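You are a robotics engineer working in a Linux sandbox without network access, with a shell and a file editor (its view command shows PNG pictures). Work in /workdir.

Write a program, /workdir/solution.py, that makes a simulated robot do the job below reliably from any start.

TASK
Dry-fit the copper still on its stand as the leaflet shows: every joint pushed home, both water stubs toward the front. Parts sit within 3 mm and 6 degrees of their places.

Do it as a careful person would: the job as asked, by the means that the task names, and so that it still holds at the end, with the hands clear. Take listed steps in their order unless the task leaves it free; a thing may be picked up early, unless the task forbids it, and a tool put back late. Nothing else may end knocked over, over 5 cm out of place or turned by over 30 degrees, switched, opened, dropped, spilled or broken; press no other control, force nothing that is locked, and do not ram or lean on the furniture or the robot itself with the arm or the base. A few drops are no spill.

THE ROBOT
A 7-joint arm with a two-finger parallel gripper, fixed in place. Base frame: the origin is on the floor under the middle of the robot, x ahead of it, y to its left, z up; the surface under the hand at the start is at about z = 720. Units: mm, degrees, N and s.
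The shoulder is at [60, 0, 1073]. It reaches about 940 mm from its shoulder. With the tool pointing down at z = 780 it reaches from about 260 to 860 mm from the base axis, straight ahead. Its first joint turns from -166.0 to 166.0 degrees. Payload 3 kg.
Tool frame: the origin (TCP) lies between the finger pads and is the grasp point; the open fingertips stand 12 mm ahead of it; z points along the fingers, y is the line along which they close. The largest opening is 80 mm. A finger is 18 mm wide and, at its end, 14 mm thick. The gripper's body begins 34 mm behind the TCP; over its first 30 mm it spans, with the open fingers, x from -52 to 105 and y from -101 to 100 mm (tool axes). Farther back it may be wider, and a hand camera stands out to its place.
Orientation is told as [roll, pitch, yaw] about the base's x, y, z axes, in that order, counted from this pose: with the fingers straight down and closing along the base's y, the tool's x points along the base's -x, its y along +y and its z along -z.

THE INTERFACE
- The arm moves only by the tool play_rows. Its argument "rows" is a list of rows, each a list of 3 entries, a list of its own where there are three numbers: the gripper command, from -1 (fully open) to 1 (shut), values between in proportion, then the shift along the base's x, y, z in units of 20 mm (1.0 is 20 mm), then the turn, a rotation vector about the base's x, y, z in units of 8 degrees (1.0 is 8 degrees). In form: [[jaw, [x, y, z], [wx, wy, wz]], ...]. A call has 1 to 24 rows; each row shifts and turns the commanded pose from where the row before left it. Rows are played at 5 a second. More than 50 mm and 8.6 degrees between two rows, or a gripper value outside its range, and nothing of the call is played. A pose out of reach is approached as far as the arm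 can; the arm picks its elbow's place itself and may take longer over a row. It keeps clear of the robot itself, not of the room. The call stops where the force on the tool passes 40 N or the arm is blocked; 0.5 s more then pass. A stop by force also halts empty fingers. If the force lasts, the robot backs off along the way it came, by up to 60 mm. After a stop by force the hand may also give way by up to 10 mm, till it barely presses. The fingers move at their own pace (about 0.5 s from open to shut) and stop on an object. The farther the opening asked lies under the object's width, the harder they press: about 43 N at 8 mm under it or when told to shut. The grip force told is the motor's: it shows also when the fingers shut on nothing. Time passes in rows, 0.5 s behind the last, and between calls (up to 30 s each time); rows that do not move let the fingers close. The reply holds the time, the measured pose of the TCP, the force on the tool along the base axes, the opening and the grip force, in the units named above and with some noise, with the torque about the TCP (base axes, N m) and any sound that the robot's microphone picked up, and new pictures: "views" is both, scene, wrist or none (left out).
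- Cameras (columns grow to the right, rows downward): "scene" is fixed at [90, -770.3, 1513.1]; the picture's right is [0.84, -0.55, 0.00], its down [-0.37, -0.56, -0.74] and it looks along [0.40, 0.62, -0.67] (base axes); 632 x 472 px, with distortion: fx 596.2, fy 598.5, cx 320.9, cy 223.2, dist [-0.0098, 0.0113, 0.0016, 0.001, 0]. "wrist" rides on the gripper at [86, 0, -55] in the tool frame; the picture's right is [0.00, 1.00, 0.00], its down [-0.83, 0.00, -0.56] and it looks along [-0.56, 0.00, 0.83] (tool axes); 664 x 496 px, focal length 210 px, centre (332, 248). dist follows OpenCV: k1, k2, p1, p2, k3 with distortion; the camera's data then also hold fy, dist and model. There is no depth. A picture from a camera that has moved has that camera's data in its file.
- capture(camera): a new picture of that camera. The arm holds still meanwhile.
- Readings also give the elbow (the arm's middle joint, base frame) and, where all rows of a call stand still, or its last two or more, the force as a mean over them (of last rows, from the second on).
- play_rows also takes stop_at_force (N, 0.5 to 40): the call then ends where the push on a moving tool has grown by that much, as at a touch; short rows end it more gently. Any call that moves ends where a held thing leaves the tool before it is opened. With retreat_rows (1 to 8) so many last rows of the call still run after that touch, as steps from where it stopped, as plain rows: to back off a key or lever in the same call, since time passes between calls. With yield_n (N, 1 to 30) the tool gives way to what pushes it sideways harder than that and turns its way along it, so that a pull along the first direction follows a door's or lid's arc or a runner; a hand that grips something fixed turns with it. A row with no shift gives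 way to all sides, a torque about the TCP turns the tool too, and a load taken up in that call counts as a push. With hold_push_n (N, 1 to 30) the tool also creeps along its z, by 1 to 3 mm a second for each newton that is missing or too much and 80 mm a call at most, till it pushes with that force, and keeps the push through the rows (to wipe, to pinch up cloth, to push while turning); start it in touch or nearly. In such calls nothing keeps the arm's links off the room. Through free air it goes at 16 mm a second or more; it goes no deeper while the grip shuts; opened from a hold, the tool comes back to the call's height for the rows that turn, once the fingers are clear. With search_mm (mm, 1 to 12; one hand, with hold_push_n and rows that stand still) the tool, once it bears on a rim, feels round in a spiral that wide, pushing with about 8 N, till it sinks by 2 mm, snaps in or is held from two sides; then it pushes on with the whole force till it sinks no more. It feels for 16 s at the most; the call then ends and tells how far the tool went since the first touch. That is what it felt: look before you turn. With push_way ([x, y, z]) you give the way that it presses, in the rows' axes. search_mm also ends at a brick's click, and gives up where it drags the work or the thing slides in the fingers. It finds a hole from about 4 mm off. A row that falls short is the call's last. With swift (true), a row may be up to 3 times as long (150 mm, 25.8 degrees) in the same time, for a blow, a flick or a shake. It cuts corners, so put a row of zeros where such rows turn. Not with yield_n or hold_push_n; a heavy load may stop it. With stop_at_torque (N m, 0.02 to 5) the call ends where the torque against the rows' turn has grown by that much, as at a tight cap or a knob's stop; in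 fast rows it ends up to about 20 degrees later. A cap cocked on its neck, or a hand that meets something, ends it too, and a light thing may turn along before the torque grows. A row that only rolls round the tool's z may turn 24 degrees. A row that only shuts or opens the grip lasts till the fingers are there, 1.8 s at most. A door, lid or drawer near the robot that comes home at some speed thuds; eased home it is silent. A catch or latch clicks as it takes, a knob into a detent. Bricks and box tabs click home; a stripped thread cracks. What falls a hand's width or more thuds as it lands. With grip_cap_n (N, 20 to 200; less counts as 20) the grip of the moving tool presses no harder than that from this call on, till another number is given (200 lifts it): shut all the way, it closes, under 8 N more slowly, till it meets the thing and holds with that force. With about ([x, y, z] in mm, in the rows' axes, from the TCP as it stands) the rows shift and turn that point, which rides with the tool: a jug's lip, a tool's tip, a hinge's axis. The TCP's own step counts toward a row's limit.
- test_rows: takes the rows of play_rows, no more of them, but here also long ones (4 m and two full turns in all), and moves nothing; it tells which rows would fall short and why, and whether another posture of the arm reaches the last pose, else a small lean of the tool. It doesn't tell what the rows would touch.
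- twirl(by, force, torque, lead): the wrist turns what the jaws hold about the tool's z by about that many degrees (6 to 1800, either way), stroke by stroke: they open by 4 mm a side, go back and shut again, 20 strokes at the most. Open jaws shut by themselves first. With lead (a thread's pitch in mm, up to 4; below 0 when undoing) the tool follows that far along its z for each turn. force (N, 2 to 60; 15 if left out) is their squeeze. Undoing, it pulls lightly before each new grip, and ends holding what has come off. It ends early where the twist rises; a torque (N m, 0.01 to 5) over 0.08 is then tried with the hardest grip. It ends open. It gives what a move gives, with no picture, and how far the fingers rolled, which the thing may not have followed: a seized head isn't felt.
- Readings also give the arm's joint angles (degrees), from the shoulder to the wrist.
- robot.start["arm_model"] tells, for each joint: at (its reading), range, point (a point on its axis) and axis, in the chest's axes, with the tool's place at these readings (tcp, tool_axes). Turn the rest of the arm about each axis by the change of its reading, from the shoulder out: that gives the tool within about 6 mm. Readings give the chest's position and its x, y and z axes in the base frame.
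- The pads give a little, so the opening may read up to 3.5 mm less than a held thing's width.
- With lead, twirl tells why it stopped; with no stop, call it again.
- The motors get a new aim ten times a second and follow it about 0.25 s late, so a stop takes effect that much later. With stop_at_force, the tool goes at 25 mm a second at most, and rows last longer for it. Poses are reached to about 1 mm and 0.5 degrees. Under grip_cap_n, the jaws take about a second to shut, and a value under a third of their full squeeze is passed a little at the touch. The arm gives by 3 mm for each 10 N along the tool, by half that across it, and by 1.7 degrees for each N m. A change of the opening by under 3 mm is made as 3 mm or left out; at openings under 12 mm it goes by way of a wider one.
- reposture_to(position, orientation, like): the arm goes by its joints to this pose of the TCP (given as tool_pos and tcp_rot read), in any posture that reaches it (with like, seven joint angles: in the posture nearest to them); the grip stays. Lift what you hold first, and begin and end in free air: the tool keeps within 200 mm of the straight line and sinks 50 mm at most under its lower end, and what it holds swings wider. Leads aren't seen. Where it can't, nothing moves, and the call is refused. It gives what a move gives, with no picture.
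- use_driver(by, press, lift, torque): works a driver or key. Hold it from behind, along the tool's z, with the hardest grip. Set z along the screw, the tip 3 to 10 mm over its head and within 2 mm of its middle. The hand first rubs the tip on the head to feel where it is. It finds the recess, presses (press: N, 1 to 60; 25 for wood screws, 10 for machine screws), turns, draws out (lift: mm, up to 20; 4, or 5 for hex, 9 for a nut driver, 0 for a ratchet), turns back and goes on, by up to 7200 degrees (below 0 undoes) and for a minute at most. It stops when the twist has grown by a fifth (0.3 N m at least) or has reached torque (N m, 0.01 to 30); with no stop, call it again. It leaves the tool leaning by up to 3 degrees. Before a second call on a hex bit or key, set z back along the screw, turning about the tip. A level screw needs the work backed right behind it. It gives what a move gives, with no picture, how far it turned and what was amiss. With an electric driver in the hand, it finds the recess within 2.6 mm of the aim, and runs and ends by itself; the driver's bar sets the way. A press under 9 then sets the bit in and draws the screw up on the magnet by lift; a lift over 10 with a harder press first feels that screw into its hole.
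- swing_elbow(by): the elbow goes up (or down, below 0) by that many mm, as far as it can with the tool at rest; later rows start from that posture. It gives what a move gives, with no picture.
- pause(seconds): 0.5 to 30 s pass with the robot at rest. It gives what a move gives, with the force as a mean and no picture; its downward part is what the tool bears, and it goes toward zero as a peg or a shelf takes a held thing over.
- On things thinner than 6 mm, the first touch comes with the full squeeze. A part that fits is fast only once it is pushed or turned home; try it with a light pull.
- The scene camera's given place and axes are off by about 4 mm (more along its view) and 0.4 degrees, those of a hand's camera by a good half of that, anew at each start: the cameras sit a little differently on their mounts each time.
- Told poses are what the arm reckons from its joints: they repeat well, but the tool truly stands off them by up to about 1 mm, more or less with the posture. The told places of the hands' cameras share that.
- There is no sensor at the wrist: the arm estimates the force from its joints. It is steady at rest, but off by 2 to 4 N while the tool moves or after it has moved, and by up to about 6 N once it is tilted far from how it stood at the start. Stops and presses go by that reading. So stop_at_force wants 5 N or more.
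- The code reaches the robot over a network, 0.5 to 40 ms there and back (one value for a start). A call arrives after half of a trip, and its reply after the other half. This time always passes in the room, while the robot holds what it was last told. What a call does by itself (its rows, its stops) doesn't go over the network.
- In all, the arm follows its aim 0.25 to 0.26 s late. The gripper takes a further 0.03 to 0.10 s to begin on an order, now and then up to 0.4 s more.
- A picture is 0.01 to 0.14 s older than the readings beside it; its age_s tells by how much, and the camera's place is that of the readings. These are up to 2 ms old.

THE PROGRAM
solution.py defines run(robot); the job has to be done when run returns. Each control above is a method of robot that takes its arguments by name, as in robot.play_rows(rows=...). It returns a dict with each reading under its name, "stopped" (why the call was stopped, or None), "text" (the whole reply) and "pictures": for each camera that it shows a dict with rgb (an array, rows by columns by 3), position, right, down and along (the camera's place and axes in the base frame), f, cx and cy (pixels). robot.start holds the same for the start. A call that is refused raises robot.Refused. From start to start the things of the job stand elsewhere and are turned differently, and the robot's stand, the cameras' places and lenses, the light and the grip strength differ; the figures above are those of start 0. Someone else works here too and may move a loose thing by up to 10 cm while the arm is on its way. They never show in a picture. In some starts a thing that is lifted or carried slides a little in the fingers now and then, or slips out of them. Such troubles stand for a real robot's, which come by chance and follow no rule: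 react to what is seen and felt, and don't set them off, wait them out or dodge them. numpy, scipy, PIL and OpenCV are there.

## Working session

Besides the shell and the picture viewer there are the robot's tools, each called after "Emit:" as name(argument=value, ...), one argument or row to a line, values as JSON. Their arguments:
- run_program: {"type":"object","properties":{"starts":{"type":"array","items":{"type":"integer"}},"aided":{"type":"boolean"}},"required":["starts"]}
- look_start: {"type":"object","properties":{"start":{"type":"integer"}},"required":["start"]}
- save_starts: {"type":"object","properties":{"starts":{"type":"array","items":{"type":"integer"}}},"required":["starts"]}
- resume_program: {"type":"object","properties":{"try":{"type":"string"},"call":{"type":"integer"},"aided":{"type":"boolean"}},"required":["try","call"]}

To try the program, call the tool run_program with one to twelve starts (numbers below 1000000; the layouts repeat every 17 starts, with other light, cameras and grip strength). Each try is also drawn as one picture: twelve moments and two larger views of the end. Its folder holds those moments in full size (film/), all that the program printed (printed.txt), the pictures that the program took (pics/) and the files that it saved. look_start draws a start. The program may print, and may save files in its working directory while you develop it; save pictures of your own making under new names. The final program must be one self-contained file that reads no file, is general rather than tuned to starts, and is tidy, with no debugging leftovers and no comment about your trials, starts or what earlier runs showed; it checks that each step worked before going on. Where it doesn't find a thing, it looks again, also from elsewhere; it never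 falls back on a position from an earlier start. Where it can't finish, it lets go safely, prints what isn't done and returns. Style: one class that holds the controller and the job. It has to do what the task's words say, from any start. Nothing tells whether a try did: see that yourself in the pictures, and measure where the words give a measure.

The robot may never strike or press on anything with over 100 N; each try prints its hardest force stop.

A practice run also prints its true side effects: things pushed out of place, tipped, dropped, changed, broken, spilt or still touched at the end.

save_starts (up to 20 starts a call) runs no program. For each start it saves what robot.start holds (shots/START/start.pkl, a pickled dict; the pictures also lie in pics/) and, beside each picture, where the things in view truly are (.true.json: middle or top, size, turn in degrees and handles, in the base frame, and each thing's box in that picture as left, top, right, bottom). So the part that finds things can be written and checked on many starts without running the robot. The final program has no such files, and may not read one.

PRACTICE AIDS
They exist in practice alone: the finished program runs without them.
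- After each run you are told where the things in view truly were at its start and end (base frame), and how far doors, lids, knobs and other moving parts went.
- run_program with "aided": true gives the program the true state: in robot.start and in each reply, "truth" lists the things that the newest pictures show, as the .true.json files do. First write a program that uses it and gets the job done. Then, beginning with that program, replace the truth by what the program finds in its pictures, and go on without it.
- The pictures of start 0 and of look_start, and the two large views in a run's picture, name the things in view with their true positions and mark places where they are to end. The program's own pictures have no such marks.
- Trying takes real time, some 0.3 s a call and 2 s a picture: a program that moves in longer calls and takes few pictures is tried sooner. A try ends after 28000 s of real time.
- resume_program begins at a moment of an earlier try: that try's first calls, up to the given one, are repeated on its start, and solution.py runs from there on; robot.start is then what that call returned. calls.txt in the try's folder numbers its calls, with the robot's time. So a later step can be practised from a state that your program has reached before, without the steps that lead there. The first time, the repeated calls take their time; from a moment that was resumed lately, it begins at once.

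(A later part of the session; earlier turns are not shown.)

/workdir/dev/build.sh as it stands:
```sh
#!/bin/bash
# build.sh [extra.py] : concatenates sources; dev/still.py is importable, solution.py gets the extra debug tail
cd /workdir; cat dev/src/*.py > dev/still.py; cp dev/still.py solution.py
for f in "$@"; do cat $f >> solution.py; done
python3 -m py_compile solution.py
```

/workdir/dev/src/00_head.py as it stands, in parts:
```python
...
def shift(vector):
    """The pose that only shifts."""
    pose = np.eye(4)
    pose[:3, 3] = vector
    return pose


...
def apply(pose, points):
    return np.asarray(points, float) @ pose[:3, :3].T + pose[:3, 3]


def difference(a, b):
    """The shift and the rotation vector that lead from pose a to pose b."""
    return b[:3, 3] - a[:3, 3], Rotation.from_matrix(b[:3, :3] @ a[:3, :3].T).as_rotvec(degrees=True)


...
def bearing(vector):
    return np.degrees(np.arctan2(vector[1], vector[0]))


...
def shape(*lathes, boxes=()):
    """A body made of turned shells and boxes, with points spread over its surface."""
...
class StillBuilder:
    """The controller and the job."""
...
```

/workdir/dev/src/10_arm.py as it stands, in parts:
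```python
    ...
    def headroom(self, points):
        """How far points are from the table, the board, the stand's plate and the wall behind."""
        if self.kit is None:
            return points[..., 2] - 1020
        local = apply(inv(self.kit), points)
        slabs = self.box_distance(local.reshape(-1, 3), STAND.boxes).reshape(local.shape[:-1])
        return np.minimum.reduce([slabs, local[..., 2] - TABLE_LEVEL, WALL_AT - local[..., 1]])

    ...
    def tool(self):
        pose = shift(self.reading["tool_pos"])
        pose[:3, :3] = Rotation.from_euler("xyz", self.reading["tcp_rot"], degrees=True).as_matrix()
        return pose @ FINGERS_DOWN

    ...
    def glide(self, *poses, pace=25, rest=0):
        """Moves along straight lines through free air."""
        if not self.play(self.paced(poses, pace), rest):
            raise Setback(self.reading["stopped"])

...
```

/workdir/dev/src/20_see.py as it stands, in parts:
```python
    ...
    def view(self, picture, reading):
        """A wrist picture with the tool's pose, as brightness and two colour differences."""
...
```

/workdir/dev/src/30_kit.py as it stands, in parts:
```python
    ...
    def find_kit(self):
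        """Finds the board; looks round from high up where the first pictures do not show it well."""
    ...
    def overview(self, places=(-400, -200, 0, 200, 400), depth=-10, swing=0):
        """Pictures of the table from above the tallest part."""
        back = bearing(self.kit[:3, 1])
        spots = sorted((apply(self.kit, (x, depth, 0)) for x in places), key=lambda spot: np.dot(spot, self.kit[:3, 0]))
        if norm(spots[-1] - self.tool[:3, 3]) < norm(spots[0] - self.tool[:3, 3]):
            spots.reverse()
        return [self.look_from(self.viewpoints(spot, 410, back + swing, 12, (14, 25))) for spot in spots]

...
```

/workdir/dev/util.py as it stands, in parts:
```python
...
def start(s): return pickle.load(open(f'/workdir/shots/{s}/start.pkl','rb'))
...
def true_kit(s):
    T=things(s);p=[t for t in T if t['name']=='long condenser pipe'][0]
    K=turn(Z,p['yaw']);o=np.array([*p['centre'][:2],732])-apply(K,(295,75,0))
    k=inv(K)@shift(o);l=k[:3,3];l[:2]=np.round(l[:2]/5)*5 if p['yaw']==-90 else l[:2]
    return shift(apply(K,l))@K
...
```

```bash
cd /workdir; cat dev/src/20_see.py; cat dev/src/30_kit.py; cat dev/util.py
```

```text
    # ---------------------------------------------------------------- pictures and outlines

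    def view(self, picture, reading):
        """A wrist picture with the tool's pose, as brightness and two colour differences."""
        left, _, right = np.linalg.svd(np.c_[picture["right"], picture["down"], picture["along"]])
        tool = shift(reading["tool_pos"])
        tool[:3, :3] = left @ right @ CAMERA_MOUNT[:3, :3].T
        rgb = picture["rgb"].astype(np.float32)
        rgb *= 110 / max(rgb[:300].mean(), 30)
        image = cv2.GaussianBlur(rgb @ np.float32([[.33, 1.1, .3], [.45, -1.1, .3], [.22, 0, -.6]]), (0, 0), 0.5)
        grain = np.median(norm(image[:300, 1:] - image[:300, :-1], axis=2))
        return Record(tool=tool, rgb=rgb, image=image, faint=2.5 + 0.8 * grain, opening=reading["width"],
                      focus=picture["f"], centre=np.array([picture["cx"], picture["cy"]]) - 0.5)

    def snap(self):
        return self.view(self.robot.capture(camera="wrist")["pictures"]["wrist"], self.reading)

    def project(self, view, points):
        """Pixels, depths and whether the points are inside the picture."""
        local = apply(inv(view.tool @ self.mount), points)
        depth = np.maximum(local[..., 2:], 1)
        pixels = local[..., :2] / depth * view.focus + view.centre
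        inside = (local[..., 2] > 15) & ((pixels > 4) & (pixels < 2 * view.centre - 4)).all(-1)
        return pixels, depth, inside

    @staticmethod
    def behind_boxes(points, eye, boxes, grow):
        rays = (eye - points)[:, None]
        rays = np.where(abs(rays) < 1e-9, 1e-9, rays)
        a, b = (boxes[:, 0] - grow - points[:, None]) / rays, (boxes[:, 1] + grow - points[:, None]) / rays
        enter, leave = np.minimum(a, b).max(2), np.maximum(a, b).min(2)
        return ((enter < leave) & (leave > 0.003) & (enter < 1)).any(1)

    def behind_hand(self, view, points):
        to_tool = inv(view.tool)
        boxes = np.concatenate([HAND_BOXES[:1], self.finger_boxes(view.opening)])
        return self.behind_boxes(apply(to_tool, points), self.mount[:3, 3], boxes, 0.8)

    def behind(self, body, pose, points, eye):
        """Which points a body hides from the eye."""
        hidden = self.behind_boxes(apply(inv(pose), points), apply(inv(pose), eye), body.boxes, -0.2)
        for shell in body.lathes:
            to_shell = inv(pose @ shell.frame)
            start = apply(to_shell, points)
            ray = apply(to_shell, eye) - start
            length = norm(ray, axis=1, keepdims=True)
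            ray /= length
            radius, height = shell.profile[:, 0] - 0.4, shell.profile[:, 1].copy()
            height[[0, -1]] += 0.15, -0.15
            rise = np.maximum(np.diff(height), 1e-3)
            slope = np.diff(radius) / rise
            here, change = radius[:-1] + slope * (start[:, 2:] - height[:-1]), slope * ray[:, 2:]
            a = (ray[:, :2] ** 2).sum(1, keepdims=True) - change ** 2 + 1e-12
            b = (ray[:, :2] * start[:, :2]).sum(1, keepdims=True) - here * change
            root = b * b - a * ((start[:, :2] ** 2).sum(1, keepdims=True) - here ** 2)
            for side in (1, -1):
                far = (side * np.sqrt(np.maximum(root, 0)) - b) / a
                share = (start[:, 2:] + far * ray[:, 2:] - height[:-1]) / rise
                hidden |= ((root > 0) & (far > 0.3) & (far < length) & (share >= 0) & (share <= 1)).any(1)
        return hidden

    def outline(self, body, pose, eye, spacing):
        """Points on a body's visible edges, with tangents, outward directions and polarity.

        The polarity is 1 at a bore's edge (darker inside), -1 at the rim round it and 0 elsewhere.
        """
        pieces = []

        def add(frame, points, tangents, outward, polarity):
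            tangents, outward = (np.broadcast_to(v, points.shape) @ frame[:3, :3].T for v in (tangents, outward))
            pieces.append((apply(frame, points), tangents, outward, np.full(len(points), polarity)))

        def add_line(frame, a, b, outward):
            count = int(np.clip(norm(b - a) / spacing, 1, 40))
            add(frame, a + (np.arange(count)[:, None] + 0.5) / count * (b - a), b - a, outward, 0)

        for shell in body.lathes:
            frame, profile = pose @ shell.frame, shell.profile
            seen_from = apply(inv(frame), eye)
            rings = {i: (*corner, 0) for i, corner in enumerate(profile) if i not in shell.smooth}
            for end, bore, side in ((0, shell.bores[0], -1), (len(profile) - 1, shell.bores[1], 1)):
                if bore and side * (seen_from[2] - profile[end, 1]) > 0:
                    rings[end], rings[-1 - end] = (*profile[end], -1), (bore, profile[end, 1], 1)
            for radius, height, polarity in rings.values():
                around = np.linspace(0, 2 * np.pi, int(np.clip(2 * np.pi * radius / spacing, 10, 90)), endpoint=False)
                outward = np.c_[np.cos(around), np.sin(around), 0 * around]
                add(frame, outward * radius + height * Z, np.cross(Z, outward), outward, polarity)
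            for (r0, z0), (r1, z1) in zip(profile, profile[1:]):
                if z1 - z0 > 3:
                    cosine = (r0 + (r1 - r0) / (z1 - z0) * (seen_from[2] - z0)) / (norm(seen_from[:2]) + 1e-9)
                    for side in (1, -1) if abs(cosine) < 1 else ():
                        around = np.arctan2(seen_from[1], seen_from[0]) + side * np.arccos(cosine)
                        outward = np.array([np.cos(around), np.sin(around), 0])
                        add_line(frame, outward * r0 + z0 * Z, outward * r1 + z1 * Z, outward)
        for (x0, y0, _), (x1, y1, top) in body.boxes:
            corners = np.array([(x0, y0, top), (x1, y0, top), (x1, y1, top), (x0, y1, top)])
            for a, b in zip(corners, np.roll(corners, 1, 0)):
                add_line(pose, a, b, np.cross(Z, b - a))
        points, *rest = (np.concatenate(column) for column in zip(*pieces))
        seen = ~self.behind(body, pose, points, eye)
        return [column[seen] for column in (points, *rest)]

    def edges(self, body, pose, view, reach, others):
        """Looks across the outline, `reach` pixels either way, for edges in the picture."""
        camera = view.tool @ self.mount
        eye = camera[:3, 3]
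        middle = apply(pose, body.points.mean(0))
        points, tangents, outward, polarity = self.outline(body, pose, eye, max(1.5, 3 * norm(eye - middle) / view.focus))
        pixels, depth, seen = self.project(view, points)
        seen &= ~self.behind_hand(view, points)
        for other, other_pose in others:
            if seen.any():
                seen[seen] = ~self.behind(other, other_pose, points[seen], eye)
        if seen.sum() < 5:
            return None
        points, tangents, outward, polarity, pixels, depth = (
            column[seen] for column in (points, tangents, outward, polarity, pixels, depth))
        slope = (view.focus * camera[:3, :2].T - (pixels - view.centre)[..., None] * camera[:3, 2]) / depth[..., None]
        along = (slope @ tangents[..., None])[..., 0]
        along /= norm(along, axis=1, keepdims=True) + 1e-9
        across = along[:, ::-1] * (1, -1)
        across *= np.where(np.einsum("ni,nij,nj->n", across, slope, outward) < 0, -1, 1)[:, None]
        offsets = np.arange(-reach - 1, reach + 1.1, 0.5)
        profile = 0
        for side in (-1, 0, 1):
            where = np.float32((pixels + side * along)[:, None] + offsets[:, None] * across[:, None])
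            profile += cv2.remap(view.image, where, None, cv2.INTER_CUBIC, borderMode=cv2.BORDER_REPLICATE) / 3
        change = profile[:, 2:] - profile[:, :-2]
        strength = norm(change, axis=2)
        before, here, after = strength[:, :-2], strength[:, 1:-1], strength[:, 2:]
        peak = (here > before) & (here >= after)
        weight = peak * (here ** 2 / (here ** 2 + view.faint ** 2)) ** 2
        weight *= np.where(polarity[:, None] * change[:, 1:-1, 0] < 0, 0.1, 1)
        place = offsets[2:-2] + peak * 0.25 * (before - after) / np.minimum(before - 2 * here + after, -1e-6)
        return Record(points=points, pixels=pixels, polarity=polarity, place=place, weight=weight, view=view,
                      gain=np.einsum("ni,nij->nj", across, slope))

    @staticmethod
    def match(found, expected, blur):
        """For each outline point the edge near its expected offset, and how sure that is."""
        near = found.weight * np.exp(-0.5 * ((found.place - expected[:, None]) / blur) ** 2)
        total = near.sum(1)
        return (near * found.place).sum(1) / (total + 1e-9), total / (total + 0.15) * found.weight.max(1)

    def fit(self, body, pose, views, spread, frame=None, blurs=(3, 1.6, 0.9, 0.6), others=(), prior=None,
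            calibrate=False):
        """Fits a body's pose to the pictures; returns it with the share of the outline that is seen.

        `spread` tells how far the pose may stray from `prior` along and about the axes of `frame`.
        With `calibrate` the camera's place on the hand is fitted too.
        """
        frame = shift(pose[:3, 3]) if frame is None else frame
        prior = pose if prior is None else prior
        stiffness = np.r_[spread, (4, 4, 4, 0.5, 0.5, 0.5)][:12 if calibrate else 6] ** -2.0
        for blur in blurs:
            seen = [self.edges(body, pose, view, int(2 * blur + 2), others) for view in views]
            seen = [found for found in seen if found]
            if not seen:
                return pose, 0.0
            stray = np.concatenate(difference(np.eye(4), inv(frame) @ pose @ inv(prior) @ frame))
            if calibrate:
                stray = np.r_[stray, np.concatenate(difference(np.eye(4), inv(CAMERA_MOUNT) @ self.mount))]
            for found in seen:
                movers = [(frame, 1)] + [(found.view.tool @ self.mount, -1)] * calibrate
                found.rows = np.hstack([sign * effect @ mover[:3, :3] for mover, sign in movers for effect in (
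                    found.gain, np.radians(np.cross(found.points - mover[:3, 3], found.gain)))])
            step = np.zeros(len(stiffness))
            for _ in range(5):
                matrix, vector = np.diag(stiffness), -stiffness * stray
                for found in seen:
                    offset, weight = self.match(found, found.rows @ step, blur)
                    weighted = found.rows.T * weight / max(blur, 1) ** 2
                    matrix, vector = matrix + weighted @ found.rows, vector + weighted @ offset
                step = np.linalg.solve(matrix, vector)
            pose = frame @ shift(step[:3]) @ turn(step[3:6]) @ inv(frame) @ pose
            if calibrate:
                self.mount = self.mount @ shift(step[6:9]) @ turn(step[9:])
        hits = [(found.weight * np.exp(-(found.place - (found.rows @ step)[:, None]) ** 2)).max(1) for found in seen]
        return pose, np.concatenate(hits).mean()

    def viewpoints(self, point, distance, azimuth, slant, off_axis=(25, 10, 40)):
        """Tool poses from which the camera sees a point, those nearest the wish first.

        The camera looks along `azimuth` and `slant` degrees off the vertical; the point lies
        `off_axis` degrees from the fingers' direction.
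        """
        options = []
        for swing, lean, (rank, off), farther in product(range(-180, 180, 20), (0, -15, 15, 30), enumerate(off_axis),
                                                        (1, 1.3, 1.7)):
            cost = abs(swing) / 30 + abs(lean) / 15 + rank * 0.7 + 5 * (farther - 1)
            options.append((cost, azimuth + swing, slant + lean, off, distance * farther))
        for _, way, lean, off, far in sorted(options):
            eye = apply(shift(point) @ turn(Z, way) @ turn(Y, -lean), far * Z)
            yield shift(eye) @ turn(Z, way) @ turn(Y, off - lean) @ FINGERS_DOWN @ shift(-self.mount[:3, 3])

    def look_from(self, poses, margin=25):
        """Goes to the first of these poses that is free and in reach, and takes a picture."""
        cloud = self.obstacles()
        hand = np.concatenate([HAND_BOXES, self.finger_boxes(self.opening)])
        for pose in poses:
            if norm(pose[:3, 3] - 207 * pose[:3, 2] - self.shoulder) > 795 or self.gap(pose, hand, cloud) < margin:
                continue
            for joints in self.postures(pose):
                if self.all_gap(joints, cloud) >= margin:
                    self.travel(joints)
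                    self.play([], rest=1)
                    return self.snap()
        raise Setback("no place to look from")

    # ---------------------------------------------------------------- finding the kit

    @staticmethod
    def top_view(picture, level, grid):
        """A picture laid out on the level plane, and where it is valid."""
        local = (np.dstack([*grid, 0 * grid[0] + level]) - picture["position"]) @ np.c_[
            picture["right"], picture["down"], picture["along"]]
        flat = local[..., :2] / np.maximum(local[..., 2:], 1)
        square = np.minimum((flat ** 2).sum(2, keepdims=True), 4)
        k1, k2 = picture.get("dist", (0, 0))[:2]
        pixels = flat * (1 + k1 * square + k2 * square ** 2) * (picture["f"], picture.get("fy", picture["f"]))
        pixels += picture["cx"], picture["cy"]
        rows, columns = picture["rgb"].shape[:2]
        valid = (square[..., 0] < 4) & (local[..., 2] > 50) & ((pixels > 0) & (pixels < (columns, rows))).all(2)
        if "dist" not in picture:
            valid &= pixels[..., 1] < picture["cy"] + 55
        image = cv2.remap(cv2.blur(picture["rgb"], (3, 3)), np.float32(pixels), None, cv2.INTER_LINEAR)
        return np.float32(image) + 5, np.float32(valid)

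    def spot_kit(self, pictures, level=732, cell=8):
        """The rough pose of the green board with its dark stand on the wooden table, and its score."""
        grid = np.meshgrid(np.arange(-600, 1300, cell), np.arange(-1200, 1200, cell))
        layers = np.zeros((3, *grid[0].shape), np.float32)
        for picture in pictures:
            image, valid = self.top_view(picture, level, grid)
            redness = np.log(image[..., 0] / image[..., 1])
            light = np.log(image.sum(2) / max(picture["rgb"].sum(2).mean(), 1))
            layers += np.stack([np.clip(redness, -0.2, 0.3), np.clip(light, -1, 0.2), 0 * light + 1]) * valid
        offsets = np.dstack(np.meshgrid(*[np.arange(-64, 65) * cell] * 2))

        def mean_in(layer, local, box, inner, outer):
            distance = np.maximum(box[0][:2] - local, local - box[1][:2]).max(2)
            kernel = np.float32((distance > inner) & (distance < outer))
            total, count = (cv2.filter2D(layers[i], -1, kernel / kernel.sum(), borderType=cv2.BORDER_CONSTANT)
                            for i in (layer, 2))
            return total / (count + 0.1)

        best = (-np.inf, None)
        for yaw in range(-180, 180, 4):
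            local = offsets @ turn(Z, yaw)[:2, :2]
            green = mean_in(0, local, BOARD, 0, 35) - mean_in(0, local, BOARD, -45, 0)
            dark = mean_in(1, local, PLATE, 0, 30) - mean_in(1, local, PLATE, -45, 0)
            score = green + 0.5 * np.clip(dark, -1, 0.8 * np.maximum(green, 0) + 0.15)
            at = np.unravel_index(score.argmax(), score.shape)
            best = max(best, (score[at], shift((grid[0][at], grid[1][at], level)) @ turn(Z, yaw)), key=lambda b: b[0])
        return best[1], best[0]

    def find_kit(self):
        """Finds the board; looks round from high up where the first pictures do not show it well."""
        pictures = list(self.robot.start["pictures"].values())
        for way in (None, 0, 60, -60, 120, -120):
            if way is not None:
                self.look_from([turn(Z, way) @ shift((430, 0, 1200)) @ FINGERS_DOWN], margin=0)
                pictures += [self.robot.capture(camera=name)["pictures"][name] for name in ("wrist", "scene")]
            kit, score = self.spot_kit(pictures)
            if score > 0.15:
                self.kit = kit
                return
        raise Setback("the kit board was not found")

    def overview(self, places=(-400, -200, 0, 200, 400), depth=-10, swing=0):
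        """Pictures of the table from above the tallest part."""
        back = bearing(self.kit[:3, 1])
        spots = sorted((apply(self.kit, (x, depth, 0)) for x in places), key=lambda spot: np.dot(spot, self.kit[:3, 0]))
        if norm(spots[-1] - self.tool[:3, 3]) < norm(spots[0] - self.tool[:3, 3]):
            spots.reverse()
        return [self.look_from(self.viewpoints(spot, 410, back + swing, 12, (14, 25))) for spot in spots]

    def calibrate(self, views, blurs):
        """Fits the kit's pose and the camera's place on the hand together."""
        others = [(SHAPES[part.kind], part.pose) for part in self.parts]
        self.kit, quality = self.fit(STAND, self.kit, views, (30, 30, 10, 0.02, 0.02, 5), blurs=blurs, others=others,
                                     calibrate=True)
        return quality
import sys,json,pickle,time,glob; sys.path.insert(0,'/workdir/dev')
from still import *
np.set_printoptions(precision=2,suppress=True,linewidth=200)
def start(s): return pickle.load(open(f'/workdir/shots/{s}/start.pkl','rb'))
def builder(s,cls=None): return (cls or StillBuilder)(Record(start=start(s),Refused=RuntimeError))
def things(s):
    out=[]
    for c in ('scene','wrist'):
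        for t in json.load(open(f'/workdir/shots/{s%17}/pics/000_{c}.true.json'))['things']:
            if not any(o['name']==t['name'] and o['centre']==t['centre'] for o in out): out.append(t)
    return out
def true_kit(s):
    T=things(s);p=[t for t in T if t['name']=='long condenser pipe'][0]
    K=turn(Z,p['yaw']);o=np.array([*p['centre'][:2],732])-apply(K,(295,75,0))
    k=inv(K)@shift(o);l=k[:3,3];l[:2]=np.round(l[:2]/5)*5 if p['yaw']==-90 else l[:2]
    return shift(apply(K,l))@K
def sheet(ims,n,path='/tmp/a.png'):
    ims=list(ims)
    while len(ims)%n: ims.append(ims[0]*0)
    cv2.imwrite(path,np.vstack([np.hstack(ims[i:i+n]) for i in range(0,len(ims),n)])[...,::-1])
def draw(b,v,items,N=400,pad=12,label='',others=()):
    ms=[m for m in (b.edges(body,T,v,3,others) for body,T in items) if m]
    o=np.zeros((N,N,3),np.uint8)
    if not ms: return o
    uv=np.concatenate([m.pixels for m in ms]);lo=np.maximum(uv.min(0)-pad,0).astype(int);hi=(uv.max(0)+pad).astype(int)
    im=np.clip(v.rgb[lo[1]:hi[1],lo[0]:hi[0]],0,255).astype(np.uint8);K=N/max(im.shape[:2])
    im=cv2.resize(im,None,fx=K,fy=K,interpolation=cv2.INTER_CUBIC)
    for m in ms:
        r,w=b.match(m,np.zeros(len(m.points)),.7)
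        for p,ww in zip((m.pixels-lo+.5)*K-.5,w): cv2.circle(im,(int(p[0]*16),int(p[1]*16)),13,(0,255,0) if ww>.4 else (0,120,255),-1,cv2.LINE_AA,4)
    o[:im.shape[0],:im.shape[1]]=im[:N,:N];cv2.putText(o,label,(4,14),0,.5,(255,255,0),1);return o
```

View /workdir/start0/pics/000_scene.png

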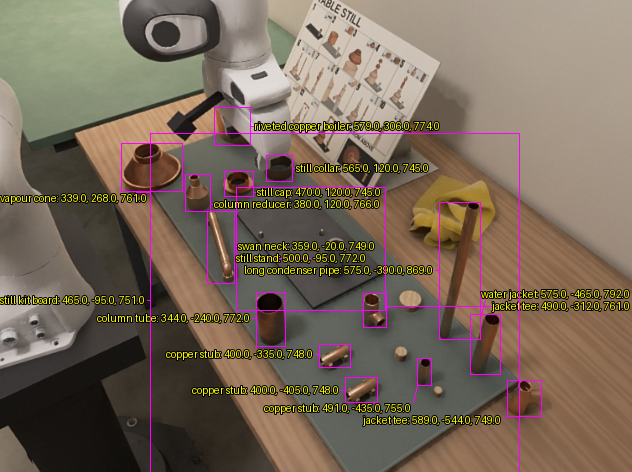

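```bash
cd /workdir; python3 -c "
import cv2
a=cv2.imread('dev/leaflet.png');print(a.shape)
cv2.imwrite('/tmp/leaf.png',cv2.resize(a,None,fx=1400/a.shape[1],fy=1400/a.shape[1],interpolation=cv2.INTER_AREA))"; cat shots/0/pics/000_scene.true.json | head -c 2500; ls runs
```

```text
(1550, 2150, 3)
{"time_s": 0.0, "things": [{"name": "riveted copper boiler", "centre": [579.0, 306.0, 774.0], "size": [120.0, 120.0, 85.0], "yaw": 149.0, "tilt": 0, "foot_top_z": [732.0, 817.0], "box": [214, 107, 250, 145]}, {"name": "vapour cone", "centre": [339.0, 268.0, 761.0], "size": [125.0, 125.0, 58.0], "yaw": 165.0, "tilt": 0, "foot_top_z": [732.0, 790.0], "box": [121, 143, 182, 191]}, {"name": "still collar", "centre": [565.0, 120.0, 745.0], "size": [58.0, 58.0, 26.0], "yaw": -90.0, "tilt": 0, "foot_top_z": [732.0, 758.0], "box": [266, 155, 292, 181]}, {"name": "still cap", "centre": [470.0, 120.0, 745.0], "size": [60.0, 60.0, 27.0], "yaw": -90.0, "tilt": 0, "foot_top_z": [732.0, 759.0], "box": [224, 171, 253, 196]}, {"name": "column tube", "centre": [344.0, -240.0, 772.0], "size": [41.0, 41.0, 80.0], "yaw": -65.0, "tilt": 0, "foot_top_z": [732.0, 812.0], "box": [256, 292, 285, 346]}, {"name": "column reducer", "centre": [380.0, 120.0, 766.0], "size": [46.0, 46.0, 68.0], "yaw": -90.0, "tilt": 0, "foot_top_z": [732.0, 800.0], "box": [185, 174, 210, 211]}, {"name": "copper stub", "centre": [491.0, -435.0, 755.0], "size": [16.0, 16.0, 46.0], "yaw": -170.0, "tilt": 0, "foot_top_z": [732.0, 778.0], "box": [417, 358, 431, 385]}, {"name": "long condenser pipe", "centre": [575.0, -390.0, 869.0], "size": [16.0, 16.0, 274.0], "yaw": -90.0, "tilt": 0, "foot_top_z": [732.0, 1006.0], "box": [439, 202, 480, 339]}, {"name": "jacket tee", "centre": [490.0, -312.0, 761.0], "size": [40.0, 27.0, 58.0],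 "yaw": -90.0, "tilt": 180, "foot_top_z": [732.0, 790.0], "box": [363, 293, 386, 327]}, {"name": "water jacket", "centre": [575.0, -465.0, 792.0], "size": [22.0, 22.0, 120.0], "yaw": -90.0, "tilt": 0, "foot_top_z": [732.0, 852.0], "box": [470, 314, 500, 374]}, {"name": "jacket tee", "centre": [589.0, -544.0, 749.0], "size": [40.0, 27.0, 58.0], "yaw": -28.0, "tilt": 0, "foot_top_z": [720.0, 778.0], "box": [507, 380, 541, 416]}, {"name": "copper stub", "centre": [400.0, -335.0, 748.0], "size": [16.0, 16.0, 46.0], "yaw": -90.0, "tilt": 90, "foot_top_z": [738.0, 757.0], "box": [319, 344, 350, 367]}, {"name": "copper stub", "centre": [400.0, -405.0, 748.0], "size": [16.0, 16.0, 46.0], "yaw": -90.0, "tilt": 90, "foot_top_z": [738.0, 757.0], "box": [345, 377, 377, 402]}, {"name": "swan neck", "centre": [359.0, -20.0, 749.0], "size": [170.0, 20.0, 35.0], "yaw": 75.0, "tilt": 0, "foot_top_z": [732.0, 767.0], "box": [207, 211, 234, 283]}, {"name": "still stand", "centre": [500.0, -95.0, 772.0],002_start6
003_start0
004_start0
005_start0
006_start0
007_start0
```

View /tmp/leaf.png

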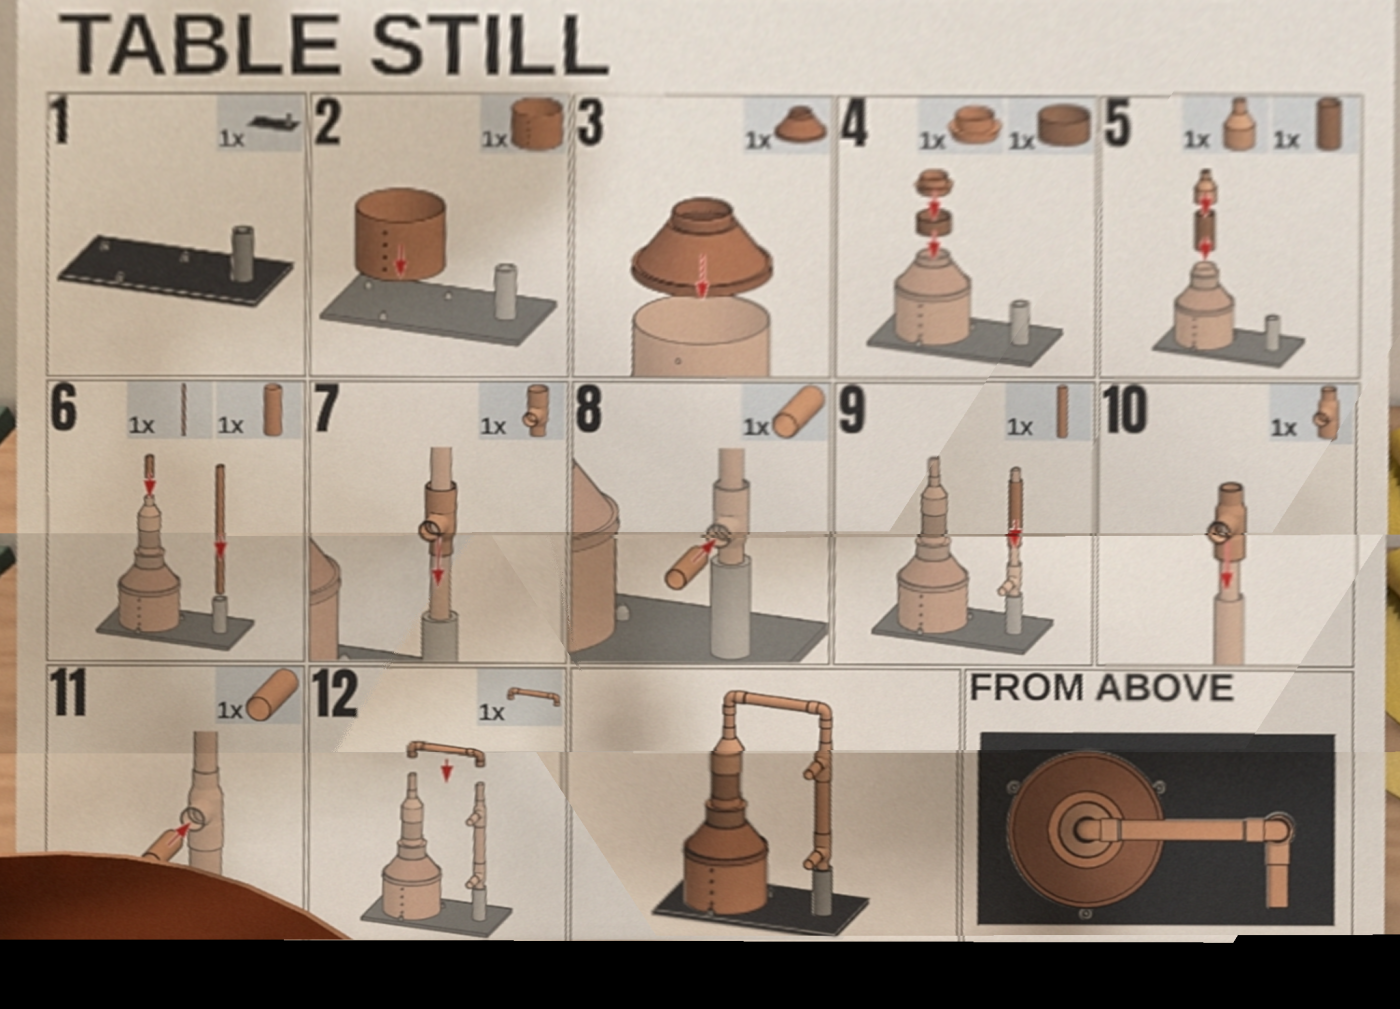

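```bash
cd /workdir; python3 - <<'E'
import re
p='dev/src/10_arm.py';s=open(p).read()
s=s.replace("""        if self.kit is None:
            return points[..., 2] - 1020
""","""        if not self.parts:
            return points[..., 2] - 1020
""")
open(p,'w').write(s)
E
cat > dev/t_survey.py <<'E'


def run(robot):
    import pickle, time
    b = StillBuilder(robot)
    out = dict(start=robot.start, views=[])
    snap = b.snap
    def logged():
        r = robot.capture(camera="wrist")
        out["views"].append((r["pictures"]["wrist"], {k: b.reading[k] for k in ("tool_pos", "tcp_rot", "width", "joint angles", "t")}, r.get("truth")))
        print("view", b.reading["t"], b.reading["tool_pos"], b.reading["joint angles"], np.round(norm(difference(b.tool, b.aim)[0]), 1))
        return b.view(r["pictures"]["wrist"], b.reading)
    b.snap = logged
    try:
        b.glide(shift((0, 0, max(1, 1090 - b.tool[2, 3]))) @ b.tool, pace=40)
        b.find_kit()
        out["kit"] = b.kit
        b.overview((-450, -225, 0, 225, 450), -90)
        b.overview((-400, -135, 135, 400), 140)
        out["scene"] = robot.capture(camera="scene")["pictures"]["scene"]
    finally:
        pickle.dump(out, open("survey.pkl", "wb"))
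E
dev/build.sh dev/t_survey.py; python3 - <<'E'
import sys; sys.path.insert(0,'/workdir/dev')
from util import *
for s in range(17):
    st=start(s);K=true_kit(s)
    print(s,st['tool_pos'],st['tcp_rot'],np.round(K[:3,3]),np.round(bearing(K[:3,0])),np.round(apply(inv(K),st['tool_pos'])),np.round(apply(inv(K),st['chest position'])))
E
```

```text
0 [395.0, -104.0, 1001.9] [0.0, 0.0, 0.0] [500. -95. 732.] -90.0 [   9. -105.  270.] [ -95. -500.  341.]
1 [344.0, 369.5, 1072.1] [-0.1, 0.0, 0.0] [420. 428. 732.] -45.0 [-13. -95. 340.] [   5. -600.  341.]
2 [470.5, -42.8, 1042.8] [0.0, 0.0, 0.1] [456. 464. 732.] -45.0 [ 368. -348.  311.] [   5. -651.  341.]
3 [481.6, 2.3, 988.7] [0.0, 0.0, 0.0] [500.   5. 732.] -90.0 [  3. -18. 257.] [   5. -500.  341.]
4 [440.3, 203.4, 1082.7] [0.0, 0.0, 0.0] [385. 464. 732.] -45.0 [ 223. -145.  351.] [  55. -600.  341.]
5 [76.7, 424.2, 997.1] [0.0, 0.0, 0.0] [491. 428. 732.] -45.0 [-291. -296.  265.] [ -45. -650.  341.]
6 [482.0, 11.8, 1073.1] [0.0, 0.0, 0.0] [500.   5. 732.] -90.0 [ -7. -18. 341.] [   5. -500.  341.]
7 [374.0, 34.2, 1078.3] [0.0, 0.0, 0.0] [491. 428. 732.] -45.0 [ 195. -361.  346.] [ -45. -650.  341.]
8 [429.6, -53.1, 1054.8] [0.0, 0.0, 0.1] [500.   5. 732.] -90.0 [ 58. -70. 323.] [   5. -500.  341.]
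9 [457.4, 302.0, 1016.8] [0.0, 0.0, 0.0] [350. 499. 732.] -45.0 [215. -63. 285.] [ 105. -600.  341.]
10 [481.5, 21.5, 1058.2] [0.0, 0.0, 0.1] [385. 393. 732.] -45.0 [ 330. -194.  326.] [   5. -550.  341.]
11 [493.0, 54.9, 988.0] [0.0, 0.0, -0.1] [420. 358. 732.] -45.0 [ 265. -163.  256.] [ -45. -550.  341.]
12 [521.3, -40.2, 1040.5] [0.0, 0.1, 0.1] [500.  55. 732.] -90.0 [ 95.  21. 308.] [  55. -500.  341.]
13 [354.6, 433.3, 1057.3] [0.0, 0.0, 0.0] [420. 499. 732.] -45.0 [ -0. -93. 325.] [  55. -650.  341.]
14 [226.3, 341.2, 988.3] [0.1, 0.1, -0.1] [526. 393. 732.] -45.0 [-176. -249.  256.] [ -95. -650.  341.]
15 [253.8, 457.9, 1052.2] [0.0, 0.0, 0.0] [491. 358. 732.] -45.0 [-239.  -97.  320.] [ -95. -600.  341.]
16 [396.5, 280.5, 1004.6] [0.0, -0.1, 0.0] [385. 393. 732.] -45.0 [ 87. -71. 273.] [   5. -550.  341.]
```

Emit:
run_program(
  starts=[0,4,14],
  aided=true,
)

```text
start 0: the program ran to its end; ended at 33 s after 30 calls; force stops 0; side effects: none; picture: runs/008_start0/film.png
truly, at the start (base frame, mm): riveted copper boiler middle [579.0, 306.0, 774.0], turned 149.0 degrees; vapour cone middle [339.0, 268.0, 761.0], turned 165.0 degrees; still collar middle [565.0, 120.0, 745.0], turned -90.0 degrees; still cap middle [470.0, 120.0, 745.0], turned -90.0 degrees; column tube middle [344.0, -240.0, 772.0], turned -65.0 degrees; column reducer middle [380.0, 120.0, 766.0], turned -90.0 degrees; copper stub middle [491.0, -435.0, 755.0], turned -170.0 degrees; long condenser pipe middle [575.0, -390.0, 869.0], turned -90.0 degrees; jacket tee middle [490.0, -312.0, 761.0], turned -90.0 degrees; water jacket middle [575.0, -465.0, 792.0], turned -90.0 degrees; jacket tee middle [589.0, -544.0, 749.0], turned -28.0 degrees; copper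 stub middle [400.0, -335.0, 748.0], turned -90.0 degrees; copper stub middle [400.0, -405.0, 748.0], turned -90.0 degrees; swan neck middle [359.0, -20.0, 749.0], turned 75.0 degrees; still stand middle [500.0, -95.0, 772.0], turned -90.0 degrees; still kit board middle [465.0, -95.0, 751.0], turned -90.0 degrees
truly, at the end (base frame, mm): riveted copper boiler middle [579.0, 306.0, 774.0], turned 149.0 degrees; vapour cone middle [339.0, 268.0, 761.0], turned 165.0 degrees; still collar middle [565.0, 120.0, 745.0], turned -90.0 degrees; still cap middle [470.0, 120.0, 745.0], turned -90.0 degrees; column tube middle [344.0, -240.0, 772.0], turned -65.0 degrees; column reducer middle [380.0, 120.0, 766.0], turned -90.0 degrees; copper stub middle [491.0, -435.0, 755.0], turned -170.0 degrees; long condenser pipe middle [575.0, -390.0, 869.0], turned -90.0 degrees; jacket tee middle [490.0, -312.0, 761.0], turned -90.0 degrees; water jacket middle [575.0, -465.0, 792.0], turned -90.0 degrees; jacket tee middle [589.0, -544.0, 749.0], turned -28.0 degrees; copper stub middle [400.0, -335.0, 748.0], turned -90.0 degrees; copper stub middle [400.0, -405.0, 748.0], turned -90.0 degrees; swan neck middle [359.0, -20.0, 749.0], turned 75.0 degrees
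view 8.4 [396.7, -541.9, 1075.5] [-49.3, 16.5, -9.5, 96.0, 1.0, 69.0, -56.6] 0.8
view 11.9 [404.4, -317.4, 1075.3] [-39.1, -12.9, -2.9, 132.0, -2.2, 62.4, -38.9] 0.3
view 14.6 [412.3, -92.9, 1075.0] [-28.3, -32.5, 12.5, 148.5, 6.8, 65.6, -18.8] 0.1
view 17.1 [420.3, 131.9, 1075.5] [6.4, -28.7, 12.2, 145.6, 7.4, 64.7, 15.7] 0.5
view 19.2 [427.9, 356.5, 1075.0] [30.0, -5.5, 13.3, 123.9, 3.0, 62.9, 43.9] 0.5
view 22.7 [655.8, 299.8, 1075.1] [21.6, 22.5, 5.9, 86.9, -1.3, 72.7, 29.6] 0.9
view 25.4 [646.9, 34.4, 1074.9] [5.7, 8.0, -2.5, 107.4, 0.5, 66.9, 5.1] 0.4
view 28.6 [637.5, -236.5, 1074.9] [-20.1, 14.2, -2.1, 98.8, -0.4, 69.0, -20.0] 0.8
view 33.0 [628.2, -500.8, 1074.5] [-37.7, 46.8, -6.8, 47.5, 3.4, 87.5, -40.5] 0.6

start 4: the program ran to its end; ended at 29 s after 30 calls; force stops 0; side effects: none; picture: runs/008_start4/film.png
truly, at the start (base frame, mm): riveted copper boiler middle [118.0, 750.0, 774.0], turned -148.0 degrees; vapour cone middle [-6.0, 622.0, 758.0], turned 14.0 degrees; still collar middle [279.0, 661.0, 745.0], turned -45.0 degrees; still cap middle [212.0, 594.0, 745.0], turned -45.0 degrees; column tube middle [642.0, 451.0, 740.0], turned 133.0 degrees; column reducer middle [148.0, 530.0, 766.0], turned -45.0 degrees; copper stub middle [616.0, 142.0, 755.0], turned -116.0 degrees; long condenser pipe middle [647.0, 308.0, 869.0], turned -45.0 degrees; jacket tee middle [532.0, 303.0, 761.0], turned -45.0 degrees; water jacket middle [700.0, 255.0, 792.0], turned -45.0 degrees; jacket tee middle [591.0, 214.0, 761.0], turned 23.0 degrees; copper stub middle [484.0, 223.0, 748.0], turned -45.0 degrees; copper stub middle [534.0, 173.0, 748.0], turned -45.0 degrees; swan neck middle [313.0, 291.0, 749.0], turned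 -29.0 degrees; still stand middle [385.0, 463.0, 772.0], turned -45.0 degrees; still kit board middle [361.0, 438.0, 751.0], turned -45.0 degrees
truly, at the end (base frame, mm): riveted copper boiler middle [118.0, 750.0, 774.0], turned -148.0 degrees; vapour cone middle [-6.0, 622.0, 758.0], turned 14.0 degrees; still collar middle [279.0, 661.0, 745.0], turned -45.0 degrees; still cap middle [212.0, 594.0, 745.0], turned -45.0 degrees; column tube middle [642.0, 451.0, 740.0], turned 133.0 degrees; column reducer middle [148.0, 530.0, 766.0], turned -45.0 degrees; copper stub middle [616.0, 142.0, 755.0], turned -116.0 degrees; long condenser pipe middle [647.0, 308.0, 869.0], turned -45.0 degrees; jacket tee middle [532.0, 303.0, 761.0], turned -45.0 degrees; water jacket middle [700.0, 255.0, 792.0], turned -45.0 degrees; jacket tee middle [591.0, 214.0, 761.0], turned 23.0 degrees; copper stub middle [484.0, 223.0, 748.0], turned -45.0 degrees; copper stub middle [534.0, 173.0, 748.0], turned -45.0 degrees; swan neck middle [313.0, 291.0, 749.0], turned -29.0 degrees
view 7.0 [644.2, 85.2, 1074.9] [10.3, 8.0, -1.7, 107.3, -1.2, 66.3, -36.8] 0.4
view 9.8 [482.0, 241.6, 1075.4] [16.1, -9.7, 13.4, 128.3, 1.8, 63.2, -17.5] 0.4
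view 12.1 [320.5, 397.5, 1075.1] [41.0, -11.7, 15.0, 130.3, 3.8, 63.2, 7.9] 0.6
view 14.4 [158.4, 554.5, 1075.2] [67.8, 3.5, 12.1, 113.3, 0.5, 65.1, 33.7] 0.2
view 17.2 [-3.3, 710.5, 1075.3] [82.5, 33.0, 17.5, 72.0, -8.2, 77.5, 53.1] 0.3
view 19.5 [130.6, 777.1, 1063.4] [79.3, 40.2, 11.5, 64.0, -17.4, 67.3, 47.2] 0.6
view 22.5 [383.3, 657.2, 1075.0] [56.4, 38.1, 11.6, 62.6, -6.6, 81.7, 20.8] 0.4
view 25.5 [577.5, 469.4, 1075.2] [36.6, 29.2, 7.6, 76.6, -4.0, 76.3, -1.7] 0.5
view 28.6 [706.2, 221.8, 1063.1] [14.4, 18.1, 3.7, 98.8, 6.3, 51.9, -31.6] 0.2

start 14: the program ran to its end; ended at 32 s after 30 calls; force stops 0; side effects: none; picture: runs/008_start14/film.png
truly, at the start (base frame, mm): riveted copper boiler middle [293.0, 726.0, 774.0], turned 142.0 degrees; vapour cone middle [141.0, 613.0, 760.0], turned -173.0 degrees; still collar middle [421.0, 590.0, 745.0], turned -45.0 degrees; still cap middle [354.0, 523.0, 745.0], turned -45.0 degrees; column tube middle [717.0, 462.0, 742.0], turned 142.0 degrees; column reducer middle [310.0, 587.0, 766.0], turned 157.0 degrees; copper stub middle [766.0, 100.0, 755.0], turned -31.0 degrees; long condenser pipe middle [788.0, 237.0, 869.0], turned -45.0 degrees; jacket tee middle [673.0, 232.0, 761.0], turned -45.0 degrees; water jacket middle [841.0, 184.0, 792.0], turned -45.0 degrees; jacket tee middle [771.0, 309.0, 761.0], turned 94.0 degrees; copper stub middle [626.0, 152.0, 748.0], turned -45.0 degrees; copper stub middle [675.0, 103.0, 748.0], turned -45.0 degrees; swan neck middle [487.0, 165.0, 744.0], turned 155.0 degrees; still kit board middle [502.0, 368.0, 751.0], turned -45.0 degrees; still stand middle [527.0, 392.0, 772.0], turned -45.0 degrees
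truly, at the end (base frame, mm): riveted copper boiler middle [293.0, 726.0, 774.0], turned 142.0 degrees; vapour cone middle [141.0, 613.0, 760.0], turned -173.0 degrees; still collar middle [421.0, 590.0, 745.0], turned -45.0 degrees; still cap middle [354.0, 523.0, 745.0], turned -45.0 degrees; column tube middle [717.0, 462.0, 742.0], turned 142.0 degrees; column reducer middle [310.0, 587.0, 766.0], turned 157.0 degrees; copper stub middle [766.0, 100.0, 755.0], turned -31.0 degrees; long condenser pipe middle [788.0, 237.0, 869.0], turned -45.0 degrees; jacket tee middle [673.0, 232.0, 761.0], turned -45.0 degrees; water jacket middle [841.0, 184.0, 792.0], turned -45.0 degrees; jacket tee middle [771.0, 309.0, 761.0], turned 94.0 degrees; copper stub middle [626.0, 152.0, 748.0], turned -45.0 degrees; copper stub middle [675.0, 103.0, 748.0], turned -45.0 degrees; swan neck middle [487.0, 165.0, 744.0], turned 155.0 degrees; still leaflet middle [493.0, 805.0, 853.0], turned -42.0 degrees
view 7.0 [140.4, 638.5, 1075.1] [74.1, 17.9, 9.7, 93.9, -1.9, 70.2, 38.1] 0.2
view 9.8 [302.1, 482.2, 1075.0] [60.3, -0.4, 2.9, 118.0, 0.8, 64.4, 16.9] 0.4
view 13.5 [464.6, 325.9, 1075.1] [47.0, -3.8, -8.0, 122.0, -0.8, 63.8, -6.4] 0.3
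view 17.3 [626.3, 169.8, 1074.8] [21.9, 8.3, -5.3, 107.0, -0.2, 66.4, -29.1] 0.3
view 21.0 [787.8, 13.4, 1075.0] [5.2, 36.1, -5.8, 65.6, 2.0, 79.9, -45.8] 0.2
view 23.3 [850.0, 150.0, 1062.6] [9.0, 47.2, 0.0, 51.7, 8.3, 70.9, -38.9] 0.4
view 26.2 [659.3, 334.0, 1063.2] [25.3, 18.1, 3.4, 99.0, 3.7, 50.7, -19.5] 0.4
view 29.1 [526.7, 585.5, 1075.5] [47.2, 43.3, 7.6, 53.5, -4.9, 85.3, 7.2] 0.5
view 32.2 [274.5, 706.1, 1062.8] [68.3, 28.7, 7.7, 82.7, -11.5, 57.9, 33.7] 0.6
```

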